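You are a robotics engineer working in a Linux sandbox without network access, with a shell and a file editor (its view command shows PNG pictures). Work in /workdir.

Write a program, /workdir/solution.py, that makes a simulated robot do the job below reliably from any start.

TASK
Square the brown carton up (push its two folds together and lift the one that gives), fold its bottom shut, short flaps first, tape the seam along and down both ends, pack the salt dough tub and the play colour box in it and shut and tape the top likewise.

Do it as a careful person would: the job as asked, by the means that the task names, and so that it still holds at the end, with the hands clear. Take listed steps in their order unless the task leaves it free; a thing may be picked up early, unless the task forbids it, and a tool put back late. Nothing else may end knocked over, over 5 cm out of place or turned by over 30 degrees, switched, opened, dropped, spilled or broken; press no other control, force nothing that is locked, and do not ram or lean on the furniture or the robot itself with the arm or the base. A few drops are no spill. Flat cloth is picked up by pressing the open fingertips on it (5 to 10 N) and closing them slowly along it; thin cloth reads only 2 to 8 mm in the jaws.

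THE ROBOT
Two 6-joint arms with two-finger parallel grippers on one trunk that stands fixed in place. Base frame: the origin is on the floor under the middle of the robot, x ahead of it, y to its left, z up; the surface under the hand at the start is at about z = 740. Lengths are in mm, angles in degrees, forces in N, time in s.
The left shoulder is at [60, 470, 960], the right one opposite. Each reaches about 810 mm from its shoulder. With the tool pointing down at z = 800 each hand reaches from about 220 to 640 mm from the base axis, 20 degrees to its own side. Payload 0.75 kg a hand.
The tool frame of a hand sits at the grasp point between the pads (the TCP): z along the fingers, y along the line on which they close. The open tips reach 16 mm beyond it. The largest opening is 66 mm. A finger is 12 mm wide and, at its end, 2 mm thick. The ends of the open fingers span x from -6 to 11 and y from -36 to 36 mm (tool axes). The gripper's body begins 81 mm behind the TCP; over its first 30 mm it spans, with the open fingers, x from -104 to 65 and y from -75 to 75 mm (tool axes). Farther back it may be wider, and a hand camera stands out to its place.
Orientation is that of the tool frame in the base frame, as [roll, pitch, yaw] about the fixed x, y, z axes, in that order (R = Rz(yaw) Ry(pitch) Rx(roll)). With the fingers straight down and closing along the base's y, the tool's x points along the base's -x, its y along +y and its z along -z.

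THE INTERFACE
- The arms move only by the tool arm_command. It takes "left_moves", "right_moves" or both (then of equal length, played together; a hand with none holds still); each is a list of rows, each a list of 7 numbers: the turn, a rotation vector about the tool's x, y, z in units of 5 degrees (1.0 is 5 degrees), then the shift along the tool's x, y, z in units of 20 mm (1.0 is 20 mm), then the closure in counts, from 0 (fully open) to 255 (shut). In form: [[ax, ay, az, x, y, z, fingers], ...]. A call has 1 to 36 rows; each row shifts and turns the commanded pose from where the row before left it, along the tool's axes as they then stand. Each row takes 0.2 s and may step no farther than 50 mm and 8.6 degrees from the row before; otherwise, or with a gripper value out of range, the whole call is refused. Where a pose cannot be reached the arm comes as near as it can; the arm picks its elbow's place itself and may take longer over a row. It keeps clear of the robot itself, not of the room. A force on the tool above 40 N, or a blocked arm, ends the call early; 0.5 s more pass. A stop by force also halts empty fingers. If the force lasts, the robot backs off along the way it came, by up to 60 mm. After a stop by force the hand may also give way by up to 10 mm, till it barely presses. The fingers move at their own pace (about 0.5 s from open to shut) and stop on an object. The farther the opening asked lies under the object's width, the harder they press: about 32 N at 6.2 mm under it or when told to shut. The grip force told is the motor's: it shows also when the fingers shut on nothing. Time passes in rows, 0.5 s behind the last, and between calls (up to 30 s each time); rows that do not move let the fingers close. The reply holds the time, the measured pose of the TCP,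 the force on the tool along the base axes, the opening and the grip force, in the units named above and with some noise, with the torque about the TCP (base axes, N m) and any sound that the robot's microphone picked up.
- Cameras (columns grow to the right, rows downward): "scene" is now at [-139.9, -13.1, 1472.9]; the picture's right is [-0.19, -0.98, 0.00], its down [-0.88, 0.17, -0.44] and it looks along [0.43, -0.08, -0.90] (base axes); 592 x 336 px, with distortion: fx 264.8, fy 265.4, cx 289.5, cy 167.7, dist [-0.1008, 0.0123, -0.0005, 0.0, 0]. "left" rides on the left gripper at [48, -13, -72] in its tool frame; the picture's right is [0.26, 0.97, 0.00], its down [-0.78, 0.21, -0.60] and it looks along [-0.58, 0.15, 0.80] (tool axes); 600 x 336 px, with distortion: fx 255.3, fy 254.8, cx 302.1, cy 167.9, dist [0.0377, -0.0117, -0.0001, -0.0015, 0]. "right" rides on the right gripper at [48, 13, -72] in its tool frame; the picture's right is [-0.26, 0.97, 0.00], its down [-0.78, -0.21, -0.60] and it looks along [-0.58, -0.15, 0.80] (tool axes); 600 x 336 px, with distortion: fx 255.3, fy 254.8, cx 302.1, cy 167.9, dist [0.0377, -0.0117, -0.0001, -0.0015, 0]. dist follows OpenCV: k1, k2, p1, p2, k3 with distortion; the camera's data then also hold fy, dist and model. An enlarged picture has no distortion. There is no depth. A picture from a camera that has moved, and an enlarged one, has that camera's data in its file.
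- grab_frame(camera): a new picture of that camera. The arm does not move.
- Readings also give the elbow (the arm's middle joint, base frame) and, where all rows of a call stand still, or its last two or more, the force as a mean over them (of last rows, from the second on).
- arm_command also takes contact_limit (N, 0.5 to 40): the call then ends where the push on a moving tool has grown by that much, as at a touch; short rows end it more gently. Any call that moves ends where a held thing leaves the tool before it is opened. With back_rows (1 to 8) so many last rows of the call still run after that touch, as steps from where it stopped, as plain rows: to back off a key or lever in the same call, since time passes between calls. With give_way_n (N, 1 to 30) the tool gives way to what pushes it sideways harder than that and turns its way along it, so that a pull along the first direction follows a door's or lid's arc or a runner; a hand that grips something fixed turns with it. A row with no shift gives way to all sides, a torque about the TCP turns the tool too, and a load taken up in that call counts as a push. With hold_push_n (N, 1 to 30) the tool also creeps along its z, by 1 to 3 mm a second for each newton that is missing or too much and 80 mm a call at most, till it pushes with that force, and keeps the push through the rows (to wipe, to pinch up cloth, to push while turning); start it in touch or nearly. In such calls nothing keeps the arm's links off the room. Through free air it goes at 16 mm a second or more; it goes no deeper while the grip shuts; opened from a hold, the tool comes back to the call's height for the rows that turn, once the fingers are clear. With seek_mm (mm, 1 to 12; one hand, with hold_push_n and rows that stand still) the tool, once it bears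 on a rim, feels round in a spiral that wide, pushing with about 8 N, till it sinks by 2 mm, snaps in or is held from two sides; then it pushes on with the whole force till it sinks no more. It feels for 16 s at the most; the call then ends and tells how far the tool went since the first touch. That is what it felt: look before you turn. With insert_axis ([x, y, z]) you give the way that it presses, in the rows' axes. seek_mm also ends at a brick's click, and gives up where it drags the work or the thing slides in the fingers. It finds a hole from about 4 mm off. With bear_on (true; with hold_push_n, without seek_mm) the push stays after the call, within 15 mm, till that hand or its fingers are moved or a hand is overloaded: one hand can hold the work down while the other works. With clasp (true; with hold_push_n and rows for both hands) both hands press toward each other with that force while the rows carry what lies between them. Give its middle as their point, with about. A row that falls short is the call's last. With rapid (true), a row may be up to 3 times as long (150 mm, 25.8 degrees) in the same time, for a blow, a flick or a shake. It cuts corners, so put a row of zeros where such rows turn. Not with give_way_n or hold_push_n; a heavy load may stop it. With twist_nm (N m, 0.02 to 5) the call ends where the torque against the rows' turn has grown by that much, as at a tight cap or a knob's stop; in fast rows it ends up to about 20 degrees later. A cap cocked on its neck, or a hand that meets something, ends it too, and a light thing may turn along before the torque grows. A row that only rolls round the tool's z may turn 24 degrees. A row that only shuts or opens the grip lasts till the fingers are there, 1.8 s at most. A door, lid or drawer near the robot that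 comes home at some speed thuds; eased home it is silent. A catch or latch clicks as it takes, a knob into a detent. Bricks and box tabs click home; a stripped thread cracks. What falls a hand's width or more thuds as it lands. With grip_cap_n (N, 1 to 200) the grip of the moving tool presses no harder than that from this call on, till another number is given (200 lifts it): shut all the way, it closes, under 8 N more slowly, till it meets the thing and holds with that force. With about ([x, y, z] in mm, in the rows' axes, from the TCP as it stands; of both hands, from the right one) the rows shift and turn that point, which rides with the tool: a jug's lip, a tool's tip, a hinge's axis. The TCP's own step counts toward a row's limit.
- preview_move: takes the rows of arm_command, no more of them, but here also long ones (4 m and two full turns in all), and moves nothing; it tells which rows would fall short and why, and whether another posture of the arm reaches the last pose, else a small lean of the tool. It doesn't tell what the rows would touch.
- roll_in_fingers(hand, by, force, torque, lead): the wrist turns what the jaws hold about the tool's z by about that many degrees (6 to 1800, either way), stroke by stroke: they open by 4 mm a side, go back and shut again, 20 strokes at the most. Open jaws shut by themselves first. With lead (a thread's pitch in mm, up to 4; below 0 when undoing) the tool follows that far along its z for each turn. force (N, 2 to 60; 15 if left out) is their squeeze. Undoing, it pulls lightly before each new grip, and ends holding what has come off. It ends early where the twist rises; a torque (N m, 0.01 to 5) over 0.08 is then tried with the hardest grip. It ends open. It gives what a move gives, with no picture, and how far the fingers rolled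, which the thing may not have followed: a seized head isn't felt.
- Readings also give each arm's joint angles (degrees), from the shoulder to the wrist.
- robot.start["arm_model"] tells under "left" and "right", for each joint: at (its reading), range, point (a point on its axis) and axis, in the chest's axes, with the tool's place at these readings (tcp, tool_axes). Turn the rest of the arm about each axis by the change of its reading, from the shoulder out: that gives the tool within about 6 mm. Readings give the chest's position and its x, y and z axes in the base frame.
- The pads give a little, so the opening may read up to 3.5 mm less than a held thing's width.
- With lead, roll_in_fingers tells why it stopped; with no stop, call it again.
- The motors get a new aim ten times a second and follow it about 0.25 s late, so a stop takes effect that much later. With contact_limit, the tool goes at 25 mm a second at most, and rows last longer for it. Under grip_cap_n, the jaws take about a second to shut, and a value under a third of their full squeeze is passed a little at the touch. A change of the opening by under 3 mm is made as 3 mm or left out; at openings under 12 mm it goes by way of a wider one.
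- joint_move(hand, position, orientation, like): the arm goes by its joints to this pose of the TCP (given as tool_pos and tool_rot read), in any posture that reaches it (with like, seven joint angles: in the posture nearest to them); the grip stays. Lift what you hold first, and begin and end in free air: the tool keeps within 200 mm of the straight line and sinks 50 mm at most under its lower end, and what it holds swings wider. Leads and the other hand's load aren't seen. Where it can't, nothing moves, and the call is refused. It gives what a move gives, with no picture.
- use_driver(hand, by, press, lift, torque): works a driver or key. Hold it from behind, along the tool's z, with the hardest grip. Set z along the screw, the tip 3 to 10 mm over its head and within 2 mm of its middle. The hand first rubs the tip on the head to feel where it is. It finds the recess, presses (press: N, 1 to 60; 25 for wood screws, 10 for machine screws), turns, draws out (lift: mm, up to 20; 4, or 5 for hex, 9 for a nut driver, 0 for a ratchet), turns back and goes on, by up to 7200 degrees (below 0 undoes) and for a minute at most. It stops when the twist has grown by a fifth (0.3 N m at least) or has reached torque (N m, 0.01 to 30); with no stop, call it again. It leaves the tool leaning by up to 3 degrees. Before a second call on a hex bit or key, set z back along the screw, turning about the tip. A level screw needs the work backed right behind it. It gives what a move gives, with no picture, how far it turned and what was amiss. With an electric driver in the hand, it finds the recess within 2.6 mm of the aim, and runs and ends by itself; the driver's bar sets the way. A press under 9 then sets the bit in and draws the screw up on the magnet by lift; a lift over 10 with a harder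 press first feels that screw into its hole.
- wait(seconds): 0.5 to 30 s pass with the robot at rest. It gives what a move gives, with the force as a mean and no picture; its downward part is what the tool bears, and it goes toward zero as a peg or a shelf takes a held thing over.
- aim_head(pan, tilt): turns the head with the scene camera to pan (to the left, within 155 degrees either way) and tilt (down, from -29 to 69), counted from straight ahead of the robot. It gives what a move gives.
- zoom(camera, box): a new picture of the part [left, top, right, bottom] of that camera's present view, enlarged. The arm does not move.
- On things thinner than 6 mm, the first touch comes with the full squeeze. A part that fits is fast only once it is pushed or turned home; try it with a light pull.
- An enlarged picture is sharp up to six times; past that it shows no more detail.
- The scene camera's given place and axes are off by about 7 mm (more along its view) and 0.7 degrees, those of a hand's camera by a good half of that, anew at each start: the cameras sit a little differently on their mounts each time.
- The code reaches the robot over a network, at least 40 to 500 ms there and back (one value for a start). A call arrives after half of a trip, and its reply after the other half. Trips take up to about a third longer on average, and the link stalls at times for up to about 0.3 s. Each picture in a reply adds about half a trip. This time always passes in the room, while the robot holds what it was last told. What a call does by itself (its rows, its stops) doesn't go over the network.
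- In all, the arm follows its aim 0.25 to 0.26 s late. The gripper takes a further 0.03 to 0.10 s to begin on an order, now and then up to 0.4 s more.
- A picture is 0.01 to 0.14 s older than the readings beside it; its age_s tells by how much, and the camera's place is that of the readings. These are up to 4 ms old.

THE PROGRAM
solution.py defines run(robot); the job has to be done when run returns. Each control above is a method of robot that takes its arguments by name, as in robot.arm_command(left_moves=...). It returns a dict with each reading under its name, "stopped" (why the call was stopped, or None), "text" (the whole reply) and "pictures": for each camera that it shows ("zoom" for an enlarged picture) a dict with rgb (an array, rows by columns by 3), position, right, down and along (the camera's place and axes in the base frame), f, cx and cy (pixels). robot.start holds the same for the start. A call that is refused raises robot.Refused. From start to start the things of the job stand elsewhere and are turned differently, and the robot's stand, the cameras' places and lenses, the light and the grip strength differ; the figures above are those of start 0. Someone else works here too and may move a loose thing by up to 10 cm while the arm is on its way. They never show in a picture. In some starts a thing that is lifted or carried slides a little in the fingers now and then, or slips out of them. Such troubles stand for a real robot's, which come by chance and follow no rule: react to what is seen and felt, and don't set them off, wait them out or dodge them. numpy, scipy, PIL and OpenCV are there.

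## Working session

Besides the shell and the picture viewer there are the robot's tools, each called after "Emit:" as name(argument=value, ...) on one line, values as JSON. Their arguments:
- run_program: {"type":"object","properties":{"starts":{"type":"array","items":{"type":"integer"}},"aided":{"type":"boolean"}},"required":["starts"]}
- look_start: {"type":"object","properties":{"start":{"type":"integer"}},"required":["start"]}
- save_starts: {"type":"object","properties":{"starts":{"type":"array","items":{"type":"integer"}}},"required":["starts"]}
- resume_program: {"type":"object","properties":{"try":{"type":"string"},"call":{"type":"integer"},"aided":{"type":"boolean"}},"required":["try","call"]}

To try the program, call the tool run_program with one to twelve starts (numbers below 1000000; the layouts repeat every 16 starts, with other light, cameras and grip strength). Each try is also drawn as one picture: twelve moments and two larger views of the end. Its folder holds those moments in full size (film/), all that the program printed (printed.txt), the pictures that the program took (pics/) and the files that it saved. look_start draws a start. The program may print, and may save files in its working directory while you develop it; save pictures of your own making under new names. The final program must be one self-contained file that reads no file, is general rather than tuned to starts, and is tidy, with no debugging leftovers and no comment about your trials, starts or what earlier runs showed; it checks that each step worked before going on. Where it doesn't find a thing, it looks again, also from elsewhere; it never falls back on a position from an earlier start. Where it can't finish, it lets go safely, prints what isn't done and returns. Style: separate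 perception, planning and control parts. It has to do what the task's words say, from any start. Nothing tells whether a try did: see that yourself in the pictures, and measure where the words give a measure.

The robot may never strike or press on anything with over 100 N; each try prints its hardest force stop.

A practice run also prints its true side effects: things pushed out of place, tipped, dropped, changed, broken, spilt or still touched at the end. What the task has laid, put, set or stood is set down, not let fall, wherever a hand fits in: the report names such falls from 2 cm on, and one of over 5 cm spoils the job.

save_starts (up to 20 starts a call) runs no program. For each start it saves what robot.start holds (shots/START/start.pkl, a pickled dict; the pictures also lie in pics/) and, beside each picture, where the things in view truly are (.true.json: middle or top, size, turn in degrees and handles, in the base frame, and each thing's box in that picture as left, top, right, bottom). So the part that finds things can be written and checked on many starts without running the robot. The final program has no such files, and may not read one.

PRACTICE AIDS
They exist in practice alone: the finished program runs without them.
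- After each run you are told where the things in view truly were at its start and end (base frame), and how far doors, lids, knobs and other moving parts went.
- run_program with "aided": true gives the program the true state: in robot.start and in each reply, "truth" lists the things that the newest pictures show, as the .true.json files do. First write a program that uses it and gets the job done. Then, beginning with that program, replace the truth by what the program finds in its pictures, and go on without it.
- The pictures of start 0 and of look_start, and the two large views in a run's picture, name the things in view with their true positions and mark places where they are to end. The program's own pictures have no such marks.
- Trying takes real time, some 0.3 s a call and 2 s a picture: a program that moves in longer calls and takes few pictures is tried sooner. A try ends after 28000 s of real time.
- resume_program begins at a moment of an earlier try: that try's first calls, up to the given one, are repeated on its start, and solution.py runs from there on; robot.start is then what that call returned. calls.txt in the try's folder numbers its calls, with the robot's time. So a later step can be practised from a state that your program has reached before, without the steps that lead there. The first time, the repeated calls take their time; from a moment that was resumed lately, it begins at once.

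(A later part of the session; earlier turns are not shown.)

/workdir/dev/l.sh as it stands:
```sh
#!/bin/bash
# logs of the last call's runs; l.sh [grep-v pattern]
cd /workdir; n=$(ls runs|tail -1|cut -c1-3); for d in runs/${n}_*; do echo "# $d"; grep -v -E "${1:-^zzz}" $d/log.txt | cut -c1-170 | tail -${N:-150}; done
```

Emit:
run_program(starts=[7,8,9,10], aided=true)

```text
start 7: the program ran to its end; ended at 1289 s after 802 calls; force stops 0; side effects: none; picture: runs/129_start7/film.png
truly, at the start (base frame, mm): salt dough tub middle [358.0, 201.0, 771.0], turned 104.0 degrees; brown carton inside top [447.0, -22.0, 813.0], turned -114.0 degrees; play colour box middle [471.0, 241.0, 765.0], turned -55.0 degrees; brown carton back bottom flap middle [352.0, -132.0, 751.0], turned to 0.0 degrees (shut 90.0, open 0.0); brown carton back wall middle [428.0, -166.0, 751.0], turned to 178.0 degrees (shut 90.0, open 0.0); brown carton front bottom flap middle [409.0, -5.0, 742.0], turned to 0.0 degrees (shut 90.0, open 0.0); brown carton left bottom flap middle [425.0, 21.0, 748.0], turned to 0.0 degrees (shut 90.0, open 0.0); brown carton back top flap middle [505.0, -201.0, 751.0], turned to 0.0 degrees (shut 90.0, open 0.0); brown carton left wall middle [498.0, -11.0, 748.0], turned to 2.0 degrees (shut 90.0, open 0.0); brown carton front top flap middle [562.0, -73.0, 742.0], turned to 0.0 degrees (shut 90.0, open 0.0); brown carton left top flap middle [571.0, -44.0, 748.0], turned to 0.0 degrees (shut 90.0, open 0.0); red tape gun middle [527.0, -363.0, 769.0], turned 17.0 degrees; noodle die middle [378.0, 450.0, 747.0], turned 90.0 degrees; carton leaflet middle [729.0, 11.0, 873.0], turned -78.0 degrees
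truly, at the end (base frame, mm): brown carton middle [421.0, -57.0, 790.0], turned -46.0 degrees; play colour box middle [385.0, -102.0, 770.0], turned 44.0 degrees; noodle die middle [378.0, 450.0, 747.0], turned 90.0 degrees; brown carton right top flap middle [416.0, -157.0, 834.0], turned to 90.5 degrees (shut 90.0, open 0.0); brown carton back top flap middle [346.0, -136.0, 838.0], turned to 90.1 degrees (shut 90.0, open 0.0); pin cap middle [473.0, 450.0, 749.0], turned 90.0 degrees; brown carton back wall middle [321.0, -160.0, 790.0], turned to 92.0 degrees (shut 90.0, open 0.0); red tape gun middle [523.0, -358.0, 769.0], turned 22.0 degrees; brown carton right wall middle [441.0, -182.0, 790.0], turned to 88.0 degrees (shut 90.0, open 0.0); star die middle [388.0, 540.0, 747.0], turned 90.0 degrees; lever knob middle [483.0, 540.0, 757.0], turned 90.0 degrees; press piston middle [578.0, 445.0, 777.0], turned 90.0 degrees; brown carton front top flap middle [395.0, -82.0, 838.0], turned to 90.4 degrees (shut 90.0, open 0.0); brown carton left top flap middle [325.0, -61.0, 834.0], turned to 90.0 degrees (shut 90.0, open 0.0); press barrel middle [588.0, 535.0, 775.0], turned 90.0 degrees; brown carton front bottom flap middle [395.0, -82.0, 742.0], turned to 90.0 degrees (shut 90.0, open 0.0)
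truly, parts that move: brown carton back bottom flap turns from 90 (shut) to 0 (open) degrees: 0 at the start, -10.2 to 90.4 on the way, 90 at the end; brown carton back wall turns from 90 (shut) to 0 (open) degrees: 178 at the start, 45 to 178 on the way, 92 at the end; brown carton front bottom flap turns from 90 (shut) to 0 (open) degrees: 0 at the start, -1.6 to 90.4 on the way, 90 at the end; brown carton left bottom flap turns from 90 (shut) to 0 (open) degrees: 0 at the start, -1.3 to 100 on the way, 89.7 at the end; brown carton back top flap turns from 90 (shut) to 0 (open) degrees: 0 at the start, -2 to 90.4 on the way, 90.1 at the end; brown carton left wall turns from 90 (shut) to 0 (open) degrees: 2 at the start, 2 to 135 on the way, 88 at the end; brown carton front top flap turns from 90 (shut) to 0 (open) degrees: 0 at the start, -0.3 to 90.4 on the way, 90.4 at the end; brown carton left top flap turns from 90 (shut) to 0 (open) degrees: 0 at the start, 0 to 91.3 on the way, 90 at the end

start 8: the program ran to its end; ended at 1481 s after 817 calls; force stops 0; side effects: none; picture: runs/129_start8/film.png
truly, at the start (base frame, mm): brown carton middle [482.0, -61.0, 742.0], turned -67.0 degrees; salt dough tub middle [392.0, 213.0, 771.0], turned 165.0 degrees; brown carton inside top [444.0, -77.0, 813.0], turned -67.0 degrees; play colour box middle [493.0, 262.0, 765.0], turned 35.0 degrees; brown carton left bottom flap middle [397.0, -63.0, 748.0], turned to 0.0 degrees (shut 90.0, open 0.0); brown carton front bottom flap middle [405.0, -93.0, 742.0], turned to 0.0 degrees (shut 90.0, open 0.0); brown carton back bottom flap middle [459.0, -222.0, 751.0], turned to 0.0 degrees (shut 90.0, open 0.0); brown carton left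 wall middle [471.0, -33.0, 748.0], turned to 2.0 degrees (shut 90.0, open 0.0); brown carton back wall middle [536.0, -190.0, 751.0], turned to 178.0 degrees (shut 90.0, open 0.0); brown carton left top flap middle [545.0, -2.0, 748.0], turned to 0.0 degrees (shut 90.0, open 0.0); brown carton front top flap middle [560.0, -29.0, 742.0], turned to 0.0 degrees (shut 90.0, open 0.0); brown carton back top flap middle [614.0, -158.0, 751.0], turned to 0.0 degrees (shut 90.0, open 0.0); noodle die middle [378.0, 350.0, 747.0], turned 90.0 degrees; pin cap middle [473.0, 350.0, 749.0], turned 90.0 degrees; star die middle [388.0, 440.0, 747.0], turned 90.0 degrees; red tape gun middle [517.0, -432.0, 769.0], turned -4.0 degrees
truly, at the end (base frame, mm): brown carton middle [411.0, -54.0, 790.0], turned -45.0 degrees; play colour box middle [376.0, -102.0, 770.0], turned 44.0 degrees; noodle die middle [378.0, 350.0, 747.0], turned 90.0 degrees; star die middle [388.0, 440.0, 747.0], turned 90.0 degrees; pin cap middle [473.0, 350.0, 749.0], turned 90.0 degrees; brown carton right top flap middle [408.0, -155.0, 833.0], turned to 91.3 degrees (shut 90.0, open 0.0); lever knob middle [483.0, 440.0, 757.0], turned 90.0 degrees; brown carton back top flap middle [339.0, -135.0, 838.0], turned to 90.1 degrees (shut 90.0, open 0.0); brown carton back wall middle [314.0, -160.0, 790.0], turned to 92.4 degrees (shut 90.0, open 0.0); red tape gun middle [518.0, -420.0, 769.0], turned -6.0 degrees; brown carton right wall middle [435.0, -179.0, 790.0], turned to 87.6 degrees (shut 90.0, open 0.0); press piston middle [578.0, 345.0, 777.0], turned 90.0 degrees; press barrel middle [588.0, 435.0, 775.0], turned 90.0 degrees; brown carton front top flap middle [386.0, -79.0, 838.0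], turned to 90.4 degrees (shut 90.0, open 0.0); brown carton left top flap middle [316.0, -59.0, 834.0], turned to 90.0 degrees (shut 90.0, open 0.0); press stand middle [536.0, 565.0, 837.0], turned -90.0 degrees
truly, parts that move: brown carton left bottom flap turns from 90 (shut) to 0 (open) degrees: 0 at the start, -0.9 to 101.2 on the way, 89.7 at the end; brown carton front bottom flap turns from 90 (shut) to 0 (open) degrees: 0 at the start, -1.7 to 90.4 on the way, 90 at the end; brown carton back bottom flap turns from 90 (shut) to 0 (open) degrees: 0 at the start, -9.5 to 90.4 on the way, 90 at the end; brown carton left wall turns from 90 (shut) to 0 (open) degrees: 2 at the start, 2 to 135 on the way, 87.6 at the end; brown carton back wall turns from 90 (shut) to 0 (open) degrees: 178 at the start, 45 to 178 on the way, 92.4 at the end; brown carton left top flap turns from 90 (shut) to 0 (open) degrees: 0 at the start, 0 to 90.1 on the way, 90 at the end; brown carton front top flap turns from 90 (shut) to 0 (open) degrees: 0 at the start, -0.3 to 90.4 on the way, 90.4 at the end; brown carton back top flap turns from 90 (shut) to 0 (open) degrees: 0 at the start, -3.3 to 90.4 on the way, 90.1 at the end

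start 9: the program ran to its end; ended at 184 s after 131 calls; force stops 0; side effects: none; picture: runs/129_start9/film.png
truly, at the start (base frame, mm): salt dough tub middle [347.0, 111.0, 771.0], turned 157.0 degrees; brown carton inside top [241.0, -89.0, 813.0], turned -88.0 degrees; play colour box middle [456.0, 36.0, 765.0], turned -143.0 degrees; brown carton back top flap middle [372.0, -224.0, 751.0], turned to 0.0 degrees (shut 90.0, open 0.0); brown carton back wall middle [289.0, -227.0, 751.0], turned to 178.0 degrees (shut 90.0, open 0.0); carton leaflet middle [645.0, -233.0, 873.0], turned -90.0 degrees; brown carton back bottom flap middle [205.0, -230.0, 751.0], turned to 0.0 degrees (shut 90.0, open 0.0); brown carton left top flap middle [362.0, -54.0, 748.0], turned to 0.0 degrees (shut 90.0, open 0.0); brown carton front top flap middle [367.0, -84.0, 742.0], turned to 0.0 degrees (shut 90.0, open 0.0); pin cap middle [373.0, 250.0, 749.0], turned 90.0 degrees; brown carton left wall middle [282.0, -57.0, 748.0], turned to 2.0 degrees (shut 90.0, open 0.0); noodle die middle [278.0, 250.0, 747.0], turned 90.0 degrees; press piston middle [478.0, 245.0, 777.0], turned 90.0 degrees; brown carton left bottom flap middle [202.0, -60.0, 748.0], turned to 0.0 degrees (shut 90.0, open 0.0); lever knob middle [383.0, 340.0, 757.0], turned 90.0 degrees; star die middle [288.0, 340.0, 747.0], turned 90.0 degrees
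truly, at the end (base frame, mm): brown carton middle [283.0, -87.0, 742.0], turned -88.0 degrees; salt dough tub middle [269.0, 188.0, 771.0], turned 137.0 degrees; brown carton inside top [241.0, -89.0, 813.0], turned -88.0 degrees; play colour box middle [429.0, 236.0, 762.0], turned 96.0 degrees; lever knob middle [383.0, 340.0, 757.0], turned 90.0 degrees; star die middle [288.0, 340.0, 747.0], turned 90.0 degrees; pin cap middle [371.0, 251.0, 749.0], turned 91.0 degrees; press barrel middle [488.0, 335.0, 775.0], turned 90.0 degrees; noodle die middle [278.0, 250.0, 747.0], turned 90.0 degrees; press stand middle [436.0, 465.0, 837.0], turned -90.0 degrees; press piston middle [478.0, 245.0, 777.0], turned 90.0 degrees; brown carton right top flap middle [370.0, -254.0, 744.0], turned to -0.0 degrees (shut 90.0, open 0.0); brown carton back wall middle [289.0, -227.0, 751.0], turned to 178.0 degrees (shut 90.0, open 0.0); brown carton back top flap middle [372.0, -224.0, 751.0], turned to 0.0 degrees (shut 90.0, open 0.0); red tape gun middle [442.0, -599.0, 769.0], turned 10.0 degrees; pivot pin middle [393.0, 595.0, 780.0], turned 90.0 degrees
truly, parts that move: brown carton back top flap turns from 90 (shut) to 0 (open) degrees: 0 at the start, 0 to 0 on the way, 0 at the end; brown carton back wall turns from 90 (shut) to 0 (open) degrees: 178 at the start, 178 to 178 on the way, 178 at the end; brown carton back bottom flap turns from 90 (shut) to 0 (open) degrees: 0 at the start, 0 to 0 on the way, 0 at the end; brown carton left top flap turns from 90 (shut) to 0 (open) degrees: 0 at the start, 0 to 0 on the way, 0 at the end; brown carton front top flap turns from 90 (shut) to 0 (open) degrees: 0 at the start, 0 to 0 on the way, 0 at the end; brown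 carton left wall turns from 90 (shut) to 0 (open) degrees: 2 at the start, 2 to 2 on the way, 2 at the end; brown carton left bottom flap turns from 90 (shut) to 0 (open) degrees: 0 at the start, 0 to 0 on the way, 0 at the end; brown carton front bottom flap turns from 90 (shut) to 0 (open) degrees: 0 at the start, 0 to 0 on the way, 0 at the end

start 10: the program ran to its end; ended at 908 s after 541 calls; force stops 0; side effects: parcel front bottom is still touched; picture: runs/129_start10/film.png
truly, at the start (base frame, mm): brown carton middle [365.0, -69.0, 742.0], turned -111.0 degrees; salt dough tub middle [327.0, 167.0, 771.0], turned 158.0 degrees; brown carton inside top [326.0, -54.0, 813.0], turned -111.0 degrees; play colour box middle [461.0, 174.0, 765.0], turned 99.0 degrees; brown carton left bottom flap middle [301.0, -12.0, 748.0], turned to 0.0 degrees (shut 90.0, open 0.0); brown carton left wall middle [376.0, -41.0, 748.0], turned to 2.0 degrees (shut 90.0, open 0.0); brown carton front bottom flap middle [287.0, -39.0, 742.0], turned to 0.0 degrees (shut 90.0, open 0.0); brown carton left top flap middle [451.0, -69.0, 748.0], turned to 0.0 degrees (shut 90.0, open 0.0); press piston middle [478.0, 395.0, 777.0], turned 90.0 degrees; pin cap middle [373.0, 400.0, 749.0], turned 90.0 degrees; brown carton front top flap middle [443.0, -99.0, 742.0], turned to 0.0 degrees (shut 90.0, open 0.0); brown carton back bottom flap middle [237.0, -169.0, 751.0], turned to 0.0 degrees (shut 90.0, open 0.0); brown carton back wall middle [315.0, -199.0, 751.0], turned to 178.0 degrees (shut 90.0, open 0.0); noodle die middle [278.0, 400.0, 747.0], turned 90.0 degrees; brown carton back top flap middle [393.0, -230.0, 751.0], turned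 to 0.0 degrees (shut 90.0, open 0.0); press barrel middle [488.0, 485.0, 775.0], turned 90.0 degrees
truly, at the end (base frame, mm): brown carton middle [283.0, -153.0, 859.0], turned -59.0 degrees; salt dough tub middle [319.0, 232.0, 771.0], turned 159.0 degrees; brown carton inside top [345.0, -117.0, 901.0], turned -59.0 degrees; play colour box middle [360.0, 324.0, 765.0], turned 180.0 degrees; brown carton left bottom flap middle [310.0, -56.0, 903.0], turned to 89.7 degrees (shut 90.0, open 0.0); brown carton left wall middle [291.0, -26.0, 859.0], turned to 92.6 degrees (shut 90.0, open 0.0); brown carton front bottom flap middle [314.0, -135.0, 907.0], turned to 90.0 degrees (shut 90.0, open 0.0); brown carton back bottom flap middle [403.0, -74.0, 943.0], turned to -0.9 degrees (shut 90.0, open 0.0); brown carton back wall middle [403.0, -74.0, 859.0], turned to 87.4 degrees (shut 90.0, open 0.0); brown carton right bottom flap middle [375.0, -172.0, 903.0], turned to 89.7 degrees (shut 90.0, open 0.0); brown carton left top flap middle [291.0, -26.0, 779.0], turned to 0.0 degrees (shut 90.0, open 0.0); brown carton front top flap middle [281.0, -154.0, 775.0], turned to -3.1 degrees (shut 90.0, open 0.0); brown carton right wall middle [395.0, -201.0, 859.0], turned to 92.6 degrees (shut 90.0, open 0.0); brown carton back top flap middle [402.0, -75.0, 775.0], turned to 2.2 degrees (shut 90.0, open 0.0); brown carton right top flap middle [395.0, -201.0, 779.0], turned to -0.0 degrees (shut 90.0, open 0.0); red tape gun middle [429.0, -392.0, 769.0], turned 27.0 degrees
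truly, parts that move: brown carton left bottom flap turns from 90 (shut) to 0 (open) degrees: 0 at the start, -0.7 to 95.6 on the way, 89.7 at the end; brown carton left wall turns from 90 (shut) to 0 (open) degrees: 2 at the start, 2 to 135 on the way, 92.6 at the end; brown carton front bottom flap turns from 90 (shut) to 0 (open) degrees: 0 at the start, -4.1 to 90.5 on the way, 90 at the end; brown carton left top flap turns from 90 (shut) to 0 (open) degrees: 0 at the start, 0 to 0 on the way, 0 at the end; brown carton front top flap turns from 90 (shut) to 0 (open) degrees: 0 at the start, -3.2 to 1.5 on the way, -3.1 at the end; brown carton back bottom flap turns from 90 (shut) to 0 (open) degrees: 0 at the start, -11.8 to 0 on the way, -0.9 at the end; brown carton back wall turns from 90 (shut) to 0 (open) degrees: 178 at the start, 45 to 178 on the way, 87.4 at the end; brown carton back top flap turns from 90 (shut) to 0 (open) degrees: 0 at the start, 0 to 4.2 on the way, 2.2 at the end
```

```bash
cd /workdir; N=90 dev/l.sh '^   ! |see (tub|box|gun|carton) . \[.*\]  err|fit tube|^   held tip' | cut -c1-150
```

```text
# runs/129_start10
== ck 1 call 43 t=67
stations [400.  -12.4] [ 350. -115.] [345.  30.] edge 228.0
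== ck 2 call 58 t=74
== ck 3 call 92 t=123
== ck 4 call 109 t=148
   132 lift_fold 2 6 -> up
== ck 5 call 150 t=212
   164 fit carton [ 347.3 -113.1  137.5    5.5] ('true', array([ 342.9, -106.5,  859. ,  137. ]))
== ck 6 call 165 t=242
   193 fit carton [ 342.9 -119.8  136.4    6.7] ('true', array([ 338.7, -111.3,  859. ,  135. ]))
   T short [ 344 -111  861  125] bbf=-10 btf=4 lbf=94 rbf=86 t90
   held z [78.4 13.1 53.6]
== ck 7 call 241 t=359
   242 fit carton [ 335.  -120.9  121.1    3.1] ('true', array([ 335.1, -116.1,  859. ,  120. ]))
   G true tip[-40. -16.  -3.] beta 48 play 0 twist 0 op 21.7 q [  8.  -3.  94.  -0.  89. -23.]
   281 lay_tape False []
   G true tip[-44. -16.  -1.] beta 51 play -1 twist -1 op 21.7 q [  8.  -3.  94.  -0.  88. -23.]
   292 fit carton [ 333.6 -119.8  123.1    1.2] ('true', array([ 338.1, -117.1,  859. ,  120. ]))
   293 fit carton [ 336.3 -118.5  121.3    0.7] ('true', array([ 338.1, -117.1,  859. ,  120. ]))
   G true tip[-41. -15.  -3.] beta 46 play 0 twist -2 op 21.7 q [  8.  -3.  94.  -0.  89. -23.]
   333 lay_tape False []
   G true tip[-45. -16.  -1.] beta 50 play 0 twist -1 op 21.7 q [  8.  -3.  94.   0.  88. -23.]
   344 fit carton [ 335.7 -119.5  123.1    1.1] ('true', array([ 340.1, -118.1,  859. ,  120. ]))
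   345 fit carton [ 336.9 -118.9  121.5    0.8] ('true', array([ 340.1, -118.1,  859. ,  120. ]))
   G true tip[-40. -16.  -1.] beta 46 play 0 twist -4 op 21.7 q [  8.  -3.  94.   0.  88. -24.]
   380 lay_tape False []
   G true tip[-45. -16.   0.] beta 50 play -0 twist -4 op 21.7 q [  8.  -3.  95.  -0.  88. -24.]
   391 fit carton [ 339.  -119.4  122.4    0.9] ('true', array([ 342.1, -117.1,  859. ,  120. ]))
   392 fit carton [ 338.7 -119.4  122.6    1. ] ('true', array([ 342.1, -117.1,  859. ,  120. ]))
   G true tip[-40. -16.  -2.] beta 46 play 0 twist -2 op 21.7 q [  8.  -3.  95.   0.  88. -24.]
   430 lay_tape False []
   G true tip[-43. -16.  -1.] beta 50 play 0 twist -3 op 21.7 q [  8.  -3.  95.  -0.  88. -24.]
   441 fit carton [ 339.5 -118.4  122.3    1. ] ('true', array([ 343.1, -117.1,  859. ,  120. ]))
   442 fit carton [ 339.9 -118.4  122.2    0.7] ('true', array([ 343.1, -117.1,  859. ,  120. ]))
   G true tip[-38. -16.  -1.] beta 46 play 0 twist 1 op 21.7 q [  8.  -3.  95.  -0.  88. -24.]
   479 lay_tape False []
   G true tip[-42. -16.   1.] beta 51 play -1 twist 2 op 21.7 q [  8.  -3.  95.  -0.  87. -24.]
   490 fit carton [ 340.8 -118.4  122.6    0.8] ('true', array([ 343.5, -116. ,  859. ,  121. ]))
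   491 fit carton [ 340.5 -118.7  122.9    0.9] ('true', array([ 343.5, -116. ,  859. ,  121. ]))
   G true tip[-36. -16.   1.] beta 47 play 0 twist -1 op 21.7 q [  8.  -3.  95.  -0.  88. -25.]
   529 lay_tape False []
   G true tip[-40. -16.   2.] beta 51 play -0 twist -0 op 21.7 q [  8.  -3.  95.   0.  88. -25.]
   540 fit carton [ 342.3 -118.6  122.5    0.4] ('true', array([ 344.5, -116. ,  859. ,  121. ]))
CRASH Failed('the tape does not hold') [('<lambda>', 2011), ('tape', 1909), ('persist', 1295)]
   T crash [ 345 -116  859  121] ftf=-3 t90
# runs/129_start7
== ck 1 call 43 t=66
stations [400.   11.8] [ 376. -115.] [371.  30.] edge 288.0
== ck 2 call 58 t=74
== ck 3 call 92 t=120
== ck 4 call 109 t=145
   125 lift_fold 10 -2 -> NO
   143 lift_fold 10 -2 -> NO
   183 lift_fold 2 7.5 -> up
== ck 5 call 201 t=283
   212 fit carton [ 371.6 -112.2  136.1    4.2] ('true', array([ 370.8, -104.4,  859. ,  136. ]))
== ck 6 call 213 t=310
   239 fit carton [ 371.1 -117.1  136.     5.7] ('true', array([ 369.7, -108.3,  859. ,  135. ]))
   T short [ 366 -109  859  135] lbf=86 t90
   held z [70.3 12.5 51.8]
== ck 7 call 284 t=425
   285 fit carton [ 365.1 -115.3  136.9    4.6] ('true', array([ 364.8, -110.4,  859. ,  136. ]))
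   G true tip[-39. -18.  -1.] beta 46 play 1 twist -4 op 21.8 q [  8.  -3.  95.  -0.  89. -38.]
   345 lay_tape True [(160, 90)]
   G true tip[-44. -18.  -1.] beta 56 play 5 twist -2 op 22.3 q [  8.  -3.  94.   0.  89. -39.]
   356 fit carton [ 341.2 -105.4  133.     4.1] ('true', array([342.6, -99.2, 859. , 134. ]))
   357 taped True
   T taped [343 -99 859 134]  t90
== ck 8 call 359 t=568
   360 fit carton [ 341.8 -105.2  133.7    4. ] ('true', array([342.6, -99.2, 859. , 134. ]))
   383 fit carton [398.1 -48.3  91.8   2. ] ('true', array([398.7, -40.2, 859. ,  93. ]))
   408 fit carton [357.6 -51.6  94.    3.7] ('true', array([360.7, -43.2, 859. ,  93. ]))
   435 fit carton [349.3 -52.2  96.8   1.3] ('true', array([352.8, -44.7, 790. ,  97. ]))
   436 taped False
   T taped [353 -45 790  97]  t90
   437 fit carton [348.7 -51.5  96.7   0.5] ('true', array([352.8, -44.7, 790. ,  97. ]))
== ck 9 call 438 t=684
   439 fit carton [348.5 -51.4  96.6  -0.1] ('true', array([352.8, -44.7, 790. ,  97. ]))
   467 fit carton [398.9  32.1  86.2  -4.1] ('true', array([400.3,  39.3, 790. ,  89. ]))
   477 fit carton [399.1  31.8  87.4  -2.7] ('true', array([400.3,  39.3, 790. ,  89. ]))
   490 fit carton [399.1  31.4  87.2  -2.6] ('true', array([400.3,  39.3, 790. ,  89. ]))
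   491 inside True (array([ 56. , -14.8, -11. ]), 0)
== ck 10 call 492 t=761
   493 fit carton [399.8  31.1  87.   -2.6] ('true', array([400.3,  39.3, 790. ,  89. ]))
   521 fit carton [374.7  29.9  87.2  -2.8] ('true', array([376.3,  37.3, 790. ,  89. ]))
   529 fit carton [375.7  30.1  87.6  -2.8] ('true', array([376.3,  37.3, 790. ,  89. ]))
   542 fit carton [375.8  29.8  87.9  -2.5] ('true', array([376.3,  37.3, 790. ,  89. ]))
   543 inside True (array([-10. , -12.9, -20. ]), 5)
== ck 11 call 544 t=839
   545 fit carton [375.9  30.3  87.3  -3.3] ('true', array([376.3,  37.3, 790. ,  89. ]))
   575 fit carton [397.6 -88.  133.2   1. ] ('true', array([399.7, -82. , 790. , 132. ]))
   601 fit carton [ 371.2 -115.2  135.4   -0.4] ('true', array([ 374.4, -108.8,  790. ,  134. ]))
== ck 12 call 602 t=924
   603 fit carton [ 372.  -114.8  135.1   -0.1] ('true', array([ 374.4, -108.8,  790. ,  134. ]))
   T short [ 371 -107  790  133]  t90
   held z [69.5 11.4 50.9]
== ck 13 call 647 t=990
   648 fit carton [ 367.8 -114.   135.1    0.1] ('true', array([ 370.4, -108.8,  790. ,  134. ]))
   G true tip[-39. -18.   2.] beta 49 play -0 twist -1 op 21.8 q [  8.  -2.  95.   0.  88. -38.]
   711 lay_tape False [(-110, 30), (-95, 61)]
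   G true tip[-47. -18.   4.] beta 62 play 1 twist 0 op 22.1 q [  8.  -2.  94.   1.  88. -38.]
   722 fit carton [ 364.8 -112.2  133.7   -0.7] ('true', array([ 368.4, -105.8,  790. ,  134. ]))
   723 fit carton [ 365.9 -112.2  133.7   -0.4] ('true', array([ 368.4, -105.8,  790. ,  134. ]))
   729 fit carton [ 368.6 -113.   134.5   -0.2] ('true', array([ 369.4, -107.8,  790. ,  134. ]))
   G true tip[-40. -18.   1.] beta 49 play -0 twist 3 op 21.8 q [  8.  -2.  95.   0.  89. -37.]
   788 lay_tape True [(93, 5), (160, 90)]
   G true tip[-43. -18.   3.] beta 58 play 2 twist 1 op 22.1 q [  8.  -2.  94.   1.  89. -37.]
   799 fit carton [ 366.4 -114.3  133.7   -0.8] ('true', array([ 369.4, -106.8,  790. ,  134. ]))
   800 taped True
   T taped [ 369 -107  790  134]  t90
== ck 14 call 802 t=1289
DONE 1289.3
# runs/129_start8
== ck 1 call 43 t=77
stations [400.  -58.6] [ 380. -115.] [375.  30.] edge 292.0
== ck 2 call 58 t=90
   65 BACK OFF ('check_hold:1411', ('the salt dough tub is not in the hand',))
   T back [482 -61  23] bw=178 t0
   71 see tub S [529.  298.7   0. ] NO err [148.  166.7  -0. ]
== ck 3 call 93 t=142
== ck 4 call 111 t=175
   136 lift_fold 2 6 -> up
== ck 5 call 154 t=253
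   169 fit carton [ 374.8 -110.1  136.6    8.9] ('true', array([ 367.7, -108.3,  859. ,  135. ]))
== ck 6 call 170 t=287
   194 fit carton [ 373.2 -115.8  135.9    7.4] ('true', array([ 367.6, -114.2,  859. ,  134. ]))
   T short [ 358 -114  859  133] lbf=86 t90
   held z [65.8  8.5 52.4]
== ck 7 call 242 t=419
   243 fit carton [ 366.6 -118.6  142.5    5.6] ('true', array([ 362.1, -118.8,  859. ,  139. ]))
   G true tip[-50. -11.  -8.] beta 49 play 1 twist 2 op 21.7 q [  9.  -3.  95.  -0.  89. -44.]
   306 lay_tape False [(30, 57)]
   G true tip[-53. -12.  -8.] beta 63 play 1 twist 0 op 21.8 q [  9.  -3.  94.   0.  89. -44.]
   317 fit carton [ 356.6 -109.9  139.1    4.5] ('true', array([ 349.9, -109.5,  859. ,  137. ]))
   318 fit carton [ 355.  -109.7  139.     6. ] ('true', array([ 349.9, -109.5,  859. ,  137. ]))
   326 fit carton [ 360.2 -112.9  137.5    4.8] ('true', array([ 348.9, -113.5,  859. ,  137. ]))
   G true tip[-50. -12.  -8.] beta 48 play 0 twist -3 op 21.7 q [  9.  -3.  95.   0.  89. -39.]
   387 lay_tape True [(160, 90)]
   G true tip[-53. -12.  -8.] beta 59 play 1 twist -3 op 21.8 q [  8.  -3.  94.   0.  89. -39.]
   398 fit carton [347.1 -99.4 140.4   5.3] ('true', array([342. , -99.7, 859. , 138. ]))
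   399 taped True
   T taped [ 342 -100  859  138]  t90
== ck 8 call 401 t=756
   402 fit carton [347.3 -99.8 139.8   4.8] ('true', array([342. , -99.7, 859. , 138. ]))
   427 fit carton [375.2 -96.3  91.2   1. ] ('true', array([372.7, -94.5, 859. ,  92. ]))
   453 fit carton [350.6 -96.   89.7  -1.1] ('true', array([357.3, -95.5, 790. ,  92. ]))
   454 taped False
   T taped [357 -96 790  92]  t90
   455 fit carton [350.2 -94.8  90.7  -0.2] ('true', array([357.3, -95.5, 790. ,  92. ]))
== ck 9 call 456 t=850
   457 fit carton [349.2 -95.8  90.4  -0.8] ('true', array([357.3, -95.5, 790. ,  92. ]))
   489 fit carton [418.4  30.6  86.3  -4.6] ('true', array([415.3,  33.8, 790. ,  87. ]))
   520 fit carton [321.7  29.1  87.7  -1.6] ('true', array([317.3,  31.8, 790. ,  87. ]))
   552 fit carton [415.3  30.9  86.9  -4.2] ('true', array([412.3,  33.5, 790. ,  88. ]))
   561 fit carton [414.8  30.4  87.   -3.6] ('true', array([412.3,  33.5, 790. ,  88. ]))
   REACH left stow:1988 6
   572 fit carton [414.8  30.4  87.   -4. ] ('true', array([412.3,  33.5, 790. ,  88. ]))
   573 inside True (array([ 53. , -13.9, -11. ]), 1)
== ck 10 call 574 t=1041
   575 fit carton [414.9  30.3  87.   -3.5] ('true', array([412.3,  33.5, 790. ,  88. ]))
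   603 fit carton [386.6  27.9  86.4  -4.1] ('true', array([383.3,  30.5, 790. ,  88. ]))
   614 fit carton [385.8  28.   86.5  -4.1] ('true', array([383.3,  30.5, 790. ,  88. ]))
   629 fit carton [385.2  27.7  86.   -3.7] ('true', array([382.3,  31.8, 790. ,  87. ]))
   630 inside True (array([-12.1, -13.3, -19. ]), 5)
== ck 11 call 631 t=1138
   632 fit carton [385.2  28.4  86.   -4.3] ('true', array([382.3,  31.8, 790. ,  87. ]))
   663 fit carton [398.7 -86.2 134.2   2. ] ('true', array([395.7, -86. , 790. , 132. ]))
   691 fit carton [ 375.4 -109.7  135.     0.9] ('true', array([ 371.5, -109.9,  790. ,  133. ]))
== ck 12 call 692 t=1240
   693 fit carton [ 375.8 -109.5  135.1    1.5] ('true', array([ 371.5, -109.9,  790. ,  133. ]))
   T short [ 366 -104  790  133] ltf=86 t90
   held z [70.3 12.6 51.8]
== ck 13 call 742 t=1322
   743 fit carton [ 365.9 -107.4  138.8    0.4] ('true', array([ 362.2, -107.6,  790. ,  136. ]))
   G true tip[-50. -13.  -8.] beta 47 play 1 twist -1 op 21.7 q [  9.  -3.  95.   0.  89. -41.]
   803 lay_tape True [(94, 5), (160, 90)]
   G true tip[-51. -12.  -7.] beta 58 play 1 twist -2 op 21.8 q [  8.  -3.  94.   1.  88. -41.]
   814 fit carton [ 365.1 -107.3  135.8   -0.8] ('true', array([ 360.3, -104.7,  790. ,  135. ]))
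   815 taped True
   T taped [ 360 -105  790  135]  t90
== ck 14 call 817 t=1481
DONE 1481.3
# runs/129_start9
== ck 1 call 43 t=71
stations [400. -80.] [ 350. -115.] [345.  30.] edge 212.0
== ck 2 call 58 t=80
   110 BACK OFF ('pick:1390', ('the play colour box stands out of reach',))
   T back [283 -87   2] bw=178 t0
   115 BACK OFF ('pick:1390', ('the play colour box stands out of reach',))
   T back [283 -87   2] bw=178 t0
   120 BACK OFF ('pick:1390', ('the play colour box stands out of reach',))
   T back [283 -87   2] bw=178 t0
   125 BACK OFF ('pick:1390', ('the play colour box stands out of reach',))
   T back [283 -87   2] bw=178 t0
CRASH Failed('the play colour box cannot be moved out of the way') [('make_room', 1453), ('park', 1449), ('persist', 1295)]
   T crash [283 -87   2] bw=178 t0
```

```bash
cd /workdir && python3 dev/rec.py 129_start10 165 241 lrf; python3 dev/rec.py 129_start9 58 112 lwo | cut -c1-110
```

```text
58  B283,-87,742,2? L332,341,994 e0,0,0 F0,1,3 o66
59 find:1359 B283,-87,742,2 L332,341,994 e0,0,0 F0,1,3 o66
60 pick:1391 B283,-87,742,2 L327,137,867 e1,0,0 F-6,7,0 o66
61 pick:1392 B283,-87,742,2 L327,137,867 e1,0,0 F-6,7,0 o66
62 pick:1398 B283,-87,742,2 L340,110,827 e0,1,0 F1,-1,4 o66
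63 pick:1399 B283,-87,742,2 L340,110,782 e0,0,0 F2,-1,4 o66
64 pick:1402 B283,-87,742,2 L339,111,781 e-1,1,-1 F0,3,5 o53
65 attempt:1443 B283,-87,742,2 L340,111,868 e-1,1,-2 F0,-1,-7 o53
66 attempt:1444 B283,-87,742,2 L259,191,868 e-1,1,-2 F5,-8,-3 o53
67 set_down:1420 B283,-87,742,2 L259,191,795 e-1,1,-1 F1,-1,2 o53
68 set_down:1421 B283,-87,742,2 L259,191,796 e-1,1,0 F-6,6,0 o53
69 set_down:1422 B283,-87,742,2 L263,187,782 e3,-3,-14 F1,-1,-1 o53 STOP
70 let_go:1415 B283,-87,742,2 L262,188,781 e0,1,0 F0,0,0 o66
71 rest:1376 B283,-87,742,2 L263,187,901 e1,0,1 F2,-2,-4 o66
72 rest:1377 B283,-87,742,2 L331,339,992 e1,-1,2 F-1,0,-5 o66
73 rest:1379 B283,-87,742,2 L332,340,992 e2,0,2 F4,-2,2 o66
74 find:1359 B283,-87,742,2 L332,340,992 e0,0,0 F4,-2,2 o66
75 find:1359 B283,-87,742,2 L332,340,992 e0,0,0 F4,-2,2 o66
76 pick:1391 B283,-87,742,2 L419,19,851 e-2,0,-1 F-13,16,-1 o66
77 pick:1392 B283,-87,742,2? L419,19,851 e-2,0,-1 F-13,16,-1 o66
78 pick:1398 B283,-87,742,2? L450,36,811 e4,3,-1 F3,-2,3 o66
79 pick:1399 B283,-87,742,2? L449,37,765 e3,4,-2 F1,0,2 o66
80 pick:1400 B283,-87,742,2? L442,31,764 e-4,-2,-3 F-10,12,1 o66
81 pick:1400 B283,-87,742,2? L447,31,770 e1,-2,3 F-3,2,-4 o66
82 pick:1400 B283,-87,742,2? L448,34,765 e2,2,-2 F15,-17,-5 o66
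83 pick:1402 B283,-87,742,2? L447,35,766 e1,2,-1 F15,-16,0 o44
84 attempt:1443 B283,-87,742,2? L448,34,855 e2,1,0 F11,-11,-3 o44
85 attempt:1444 B283,-87,742,2? L369,233,854 e-1,3,-1 F8,-7,-4 o44
86 set_down:1420 B283,-87,742,2? L369,233,784 e-1,3,3 F-3,1,10 o44
87 set_down:1421 B283,-87,742,2? L370,228,783 e0,-2,2 F-6,7,11 o44
88 set_down:1421 B283,-87,742,2? L370,227,782 e0,-3,1 F-2,-1,12 o44
89 set_down:1421 B283,-87,742,2? L371,228,782 e1,-2,1 F1,-4,12 o44
90 set_down:1422 B283,-87,742,2? L371,227,781 e1,-3,0 F0,0,1 o44 STOP
91 let_go:1415 B283,-87,742,2? L372,227,781 e0,0,0 F3,-4,-1 o66
92 rest:1376 B283,-87,742,2? L375,224,902 e3,-3,2 F0,1,-5 o66
93 rest:1377 B283,-87,742,2? L330,337,987 e0,-3,-3 F7,-4,1 o66
94 rest:1379 B283,-87,742,2? L328,341,990 e-2,1,0 F-5,3,-3 o66
95 find:1359 B283,-87,742,2? L328,341,990 e0,0,0 F-5,3,-3 o66
96 pick:1391 B283,-87,742,2? L386,254,852 e0,0,0 F-7,4,1 o66
97 pick:1392 B283,-87,742,2 L386,254,852 e0,0,0 F-7,4,1 o66
98 pick:1398 B283,-87,742,2 L370,224,812 e-1,0,0 F3,-1,3 o66
99 pick:1399 B283,-87,742,2 L370,225,767 e0,0,0 F2,-1,4 o66
100 pick:1402 B283,-87,742,2 L370,225,766 e-1,0,-1 F-1,1,3 o44
101 attempt:1443 B283,-87,742,2 L370,224,854 e-1,0,-1 F-1,0,-7 o44
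102 attempt:1444 B283,-87,742,2 L370,230,854 e0,0,-1 F8,-7,-4 o44
103 set_down:1420 B283,-87,742,2 L370,232,779 e0,2,-2 F1,-2,2 o44
104 set_down:1421 B283,-87,742,2 L370,230,780 e0,0,-1 F-2,-1,-6 o44
105 set_down:1422 B283,-87,742,2 L377,225,768 e7,-5,-13 F0,0,2 o44
106 let_go:1415 B283,-87,742,2 L378,224,767 e1,-1,0 F2,-1,0 o66
107 rest:1376 B283,-87,742,2 L376,226,900 e-1,0,0 F0,0,-5 o66
108 rest:1377 B283,-87,742,2 L330,340,990 e0,0,0 F6,-4,1 o66
109 rest:1379 B283,-87,742,2 L330,341,990 e0,1,0 F2,0,-1 o66
110 find:1359 B283,-87,742,2 L330,341,990 e0,0,0 F2,0,-1 o66
111 persist:1289 B283,-87,742,2 L330,341,990 e0,0,0 F2,0,-1 o66
112 back_off:1314 B283,-87,742,2 L330,341,1020 e-1,0,0 F0,-1,-5 o66Traceback (most recent call last):
  File "/workdir/dev/rec.py", line 25, in <module>
    B=box(T); s=f"{r['n']} {r['stack'][1 if r['stack'] and r['stack'][0].startswith(('roll','clasp')) and len(r['stack'])>1 else 0] if r['stack'] else ''}"
  File "/workdir/dev/rec.py", line 16, in box
    ins=np.array([t['centre'] for n,t in T.items() if n.endswith(' wall') or 'inside' in n] or [f]).mean(0); side=np.sign((ins-f)@b)
                  ~^^^^^^^^^^
KeyError: 'centre'
```

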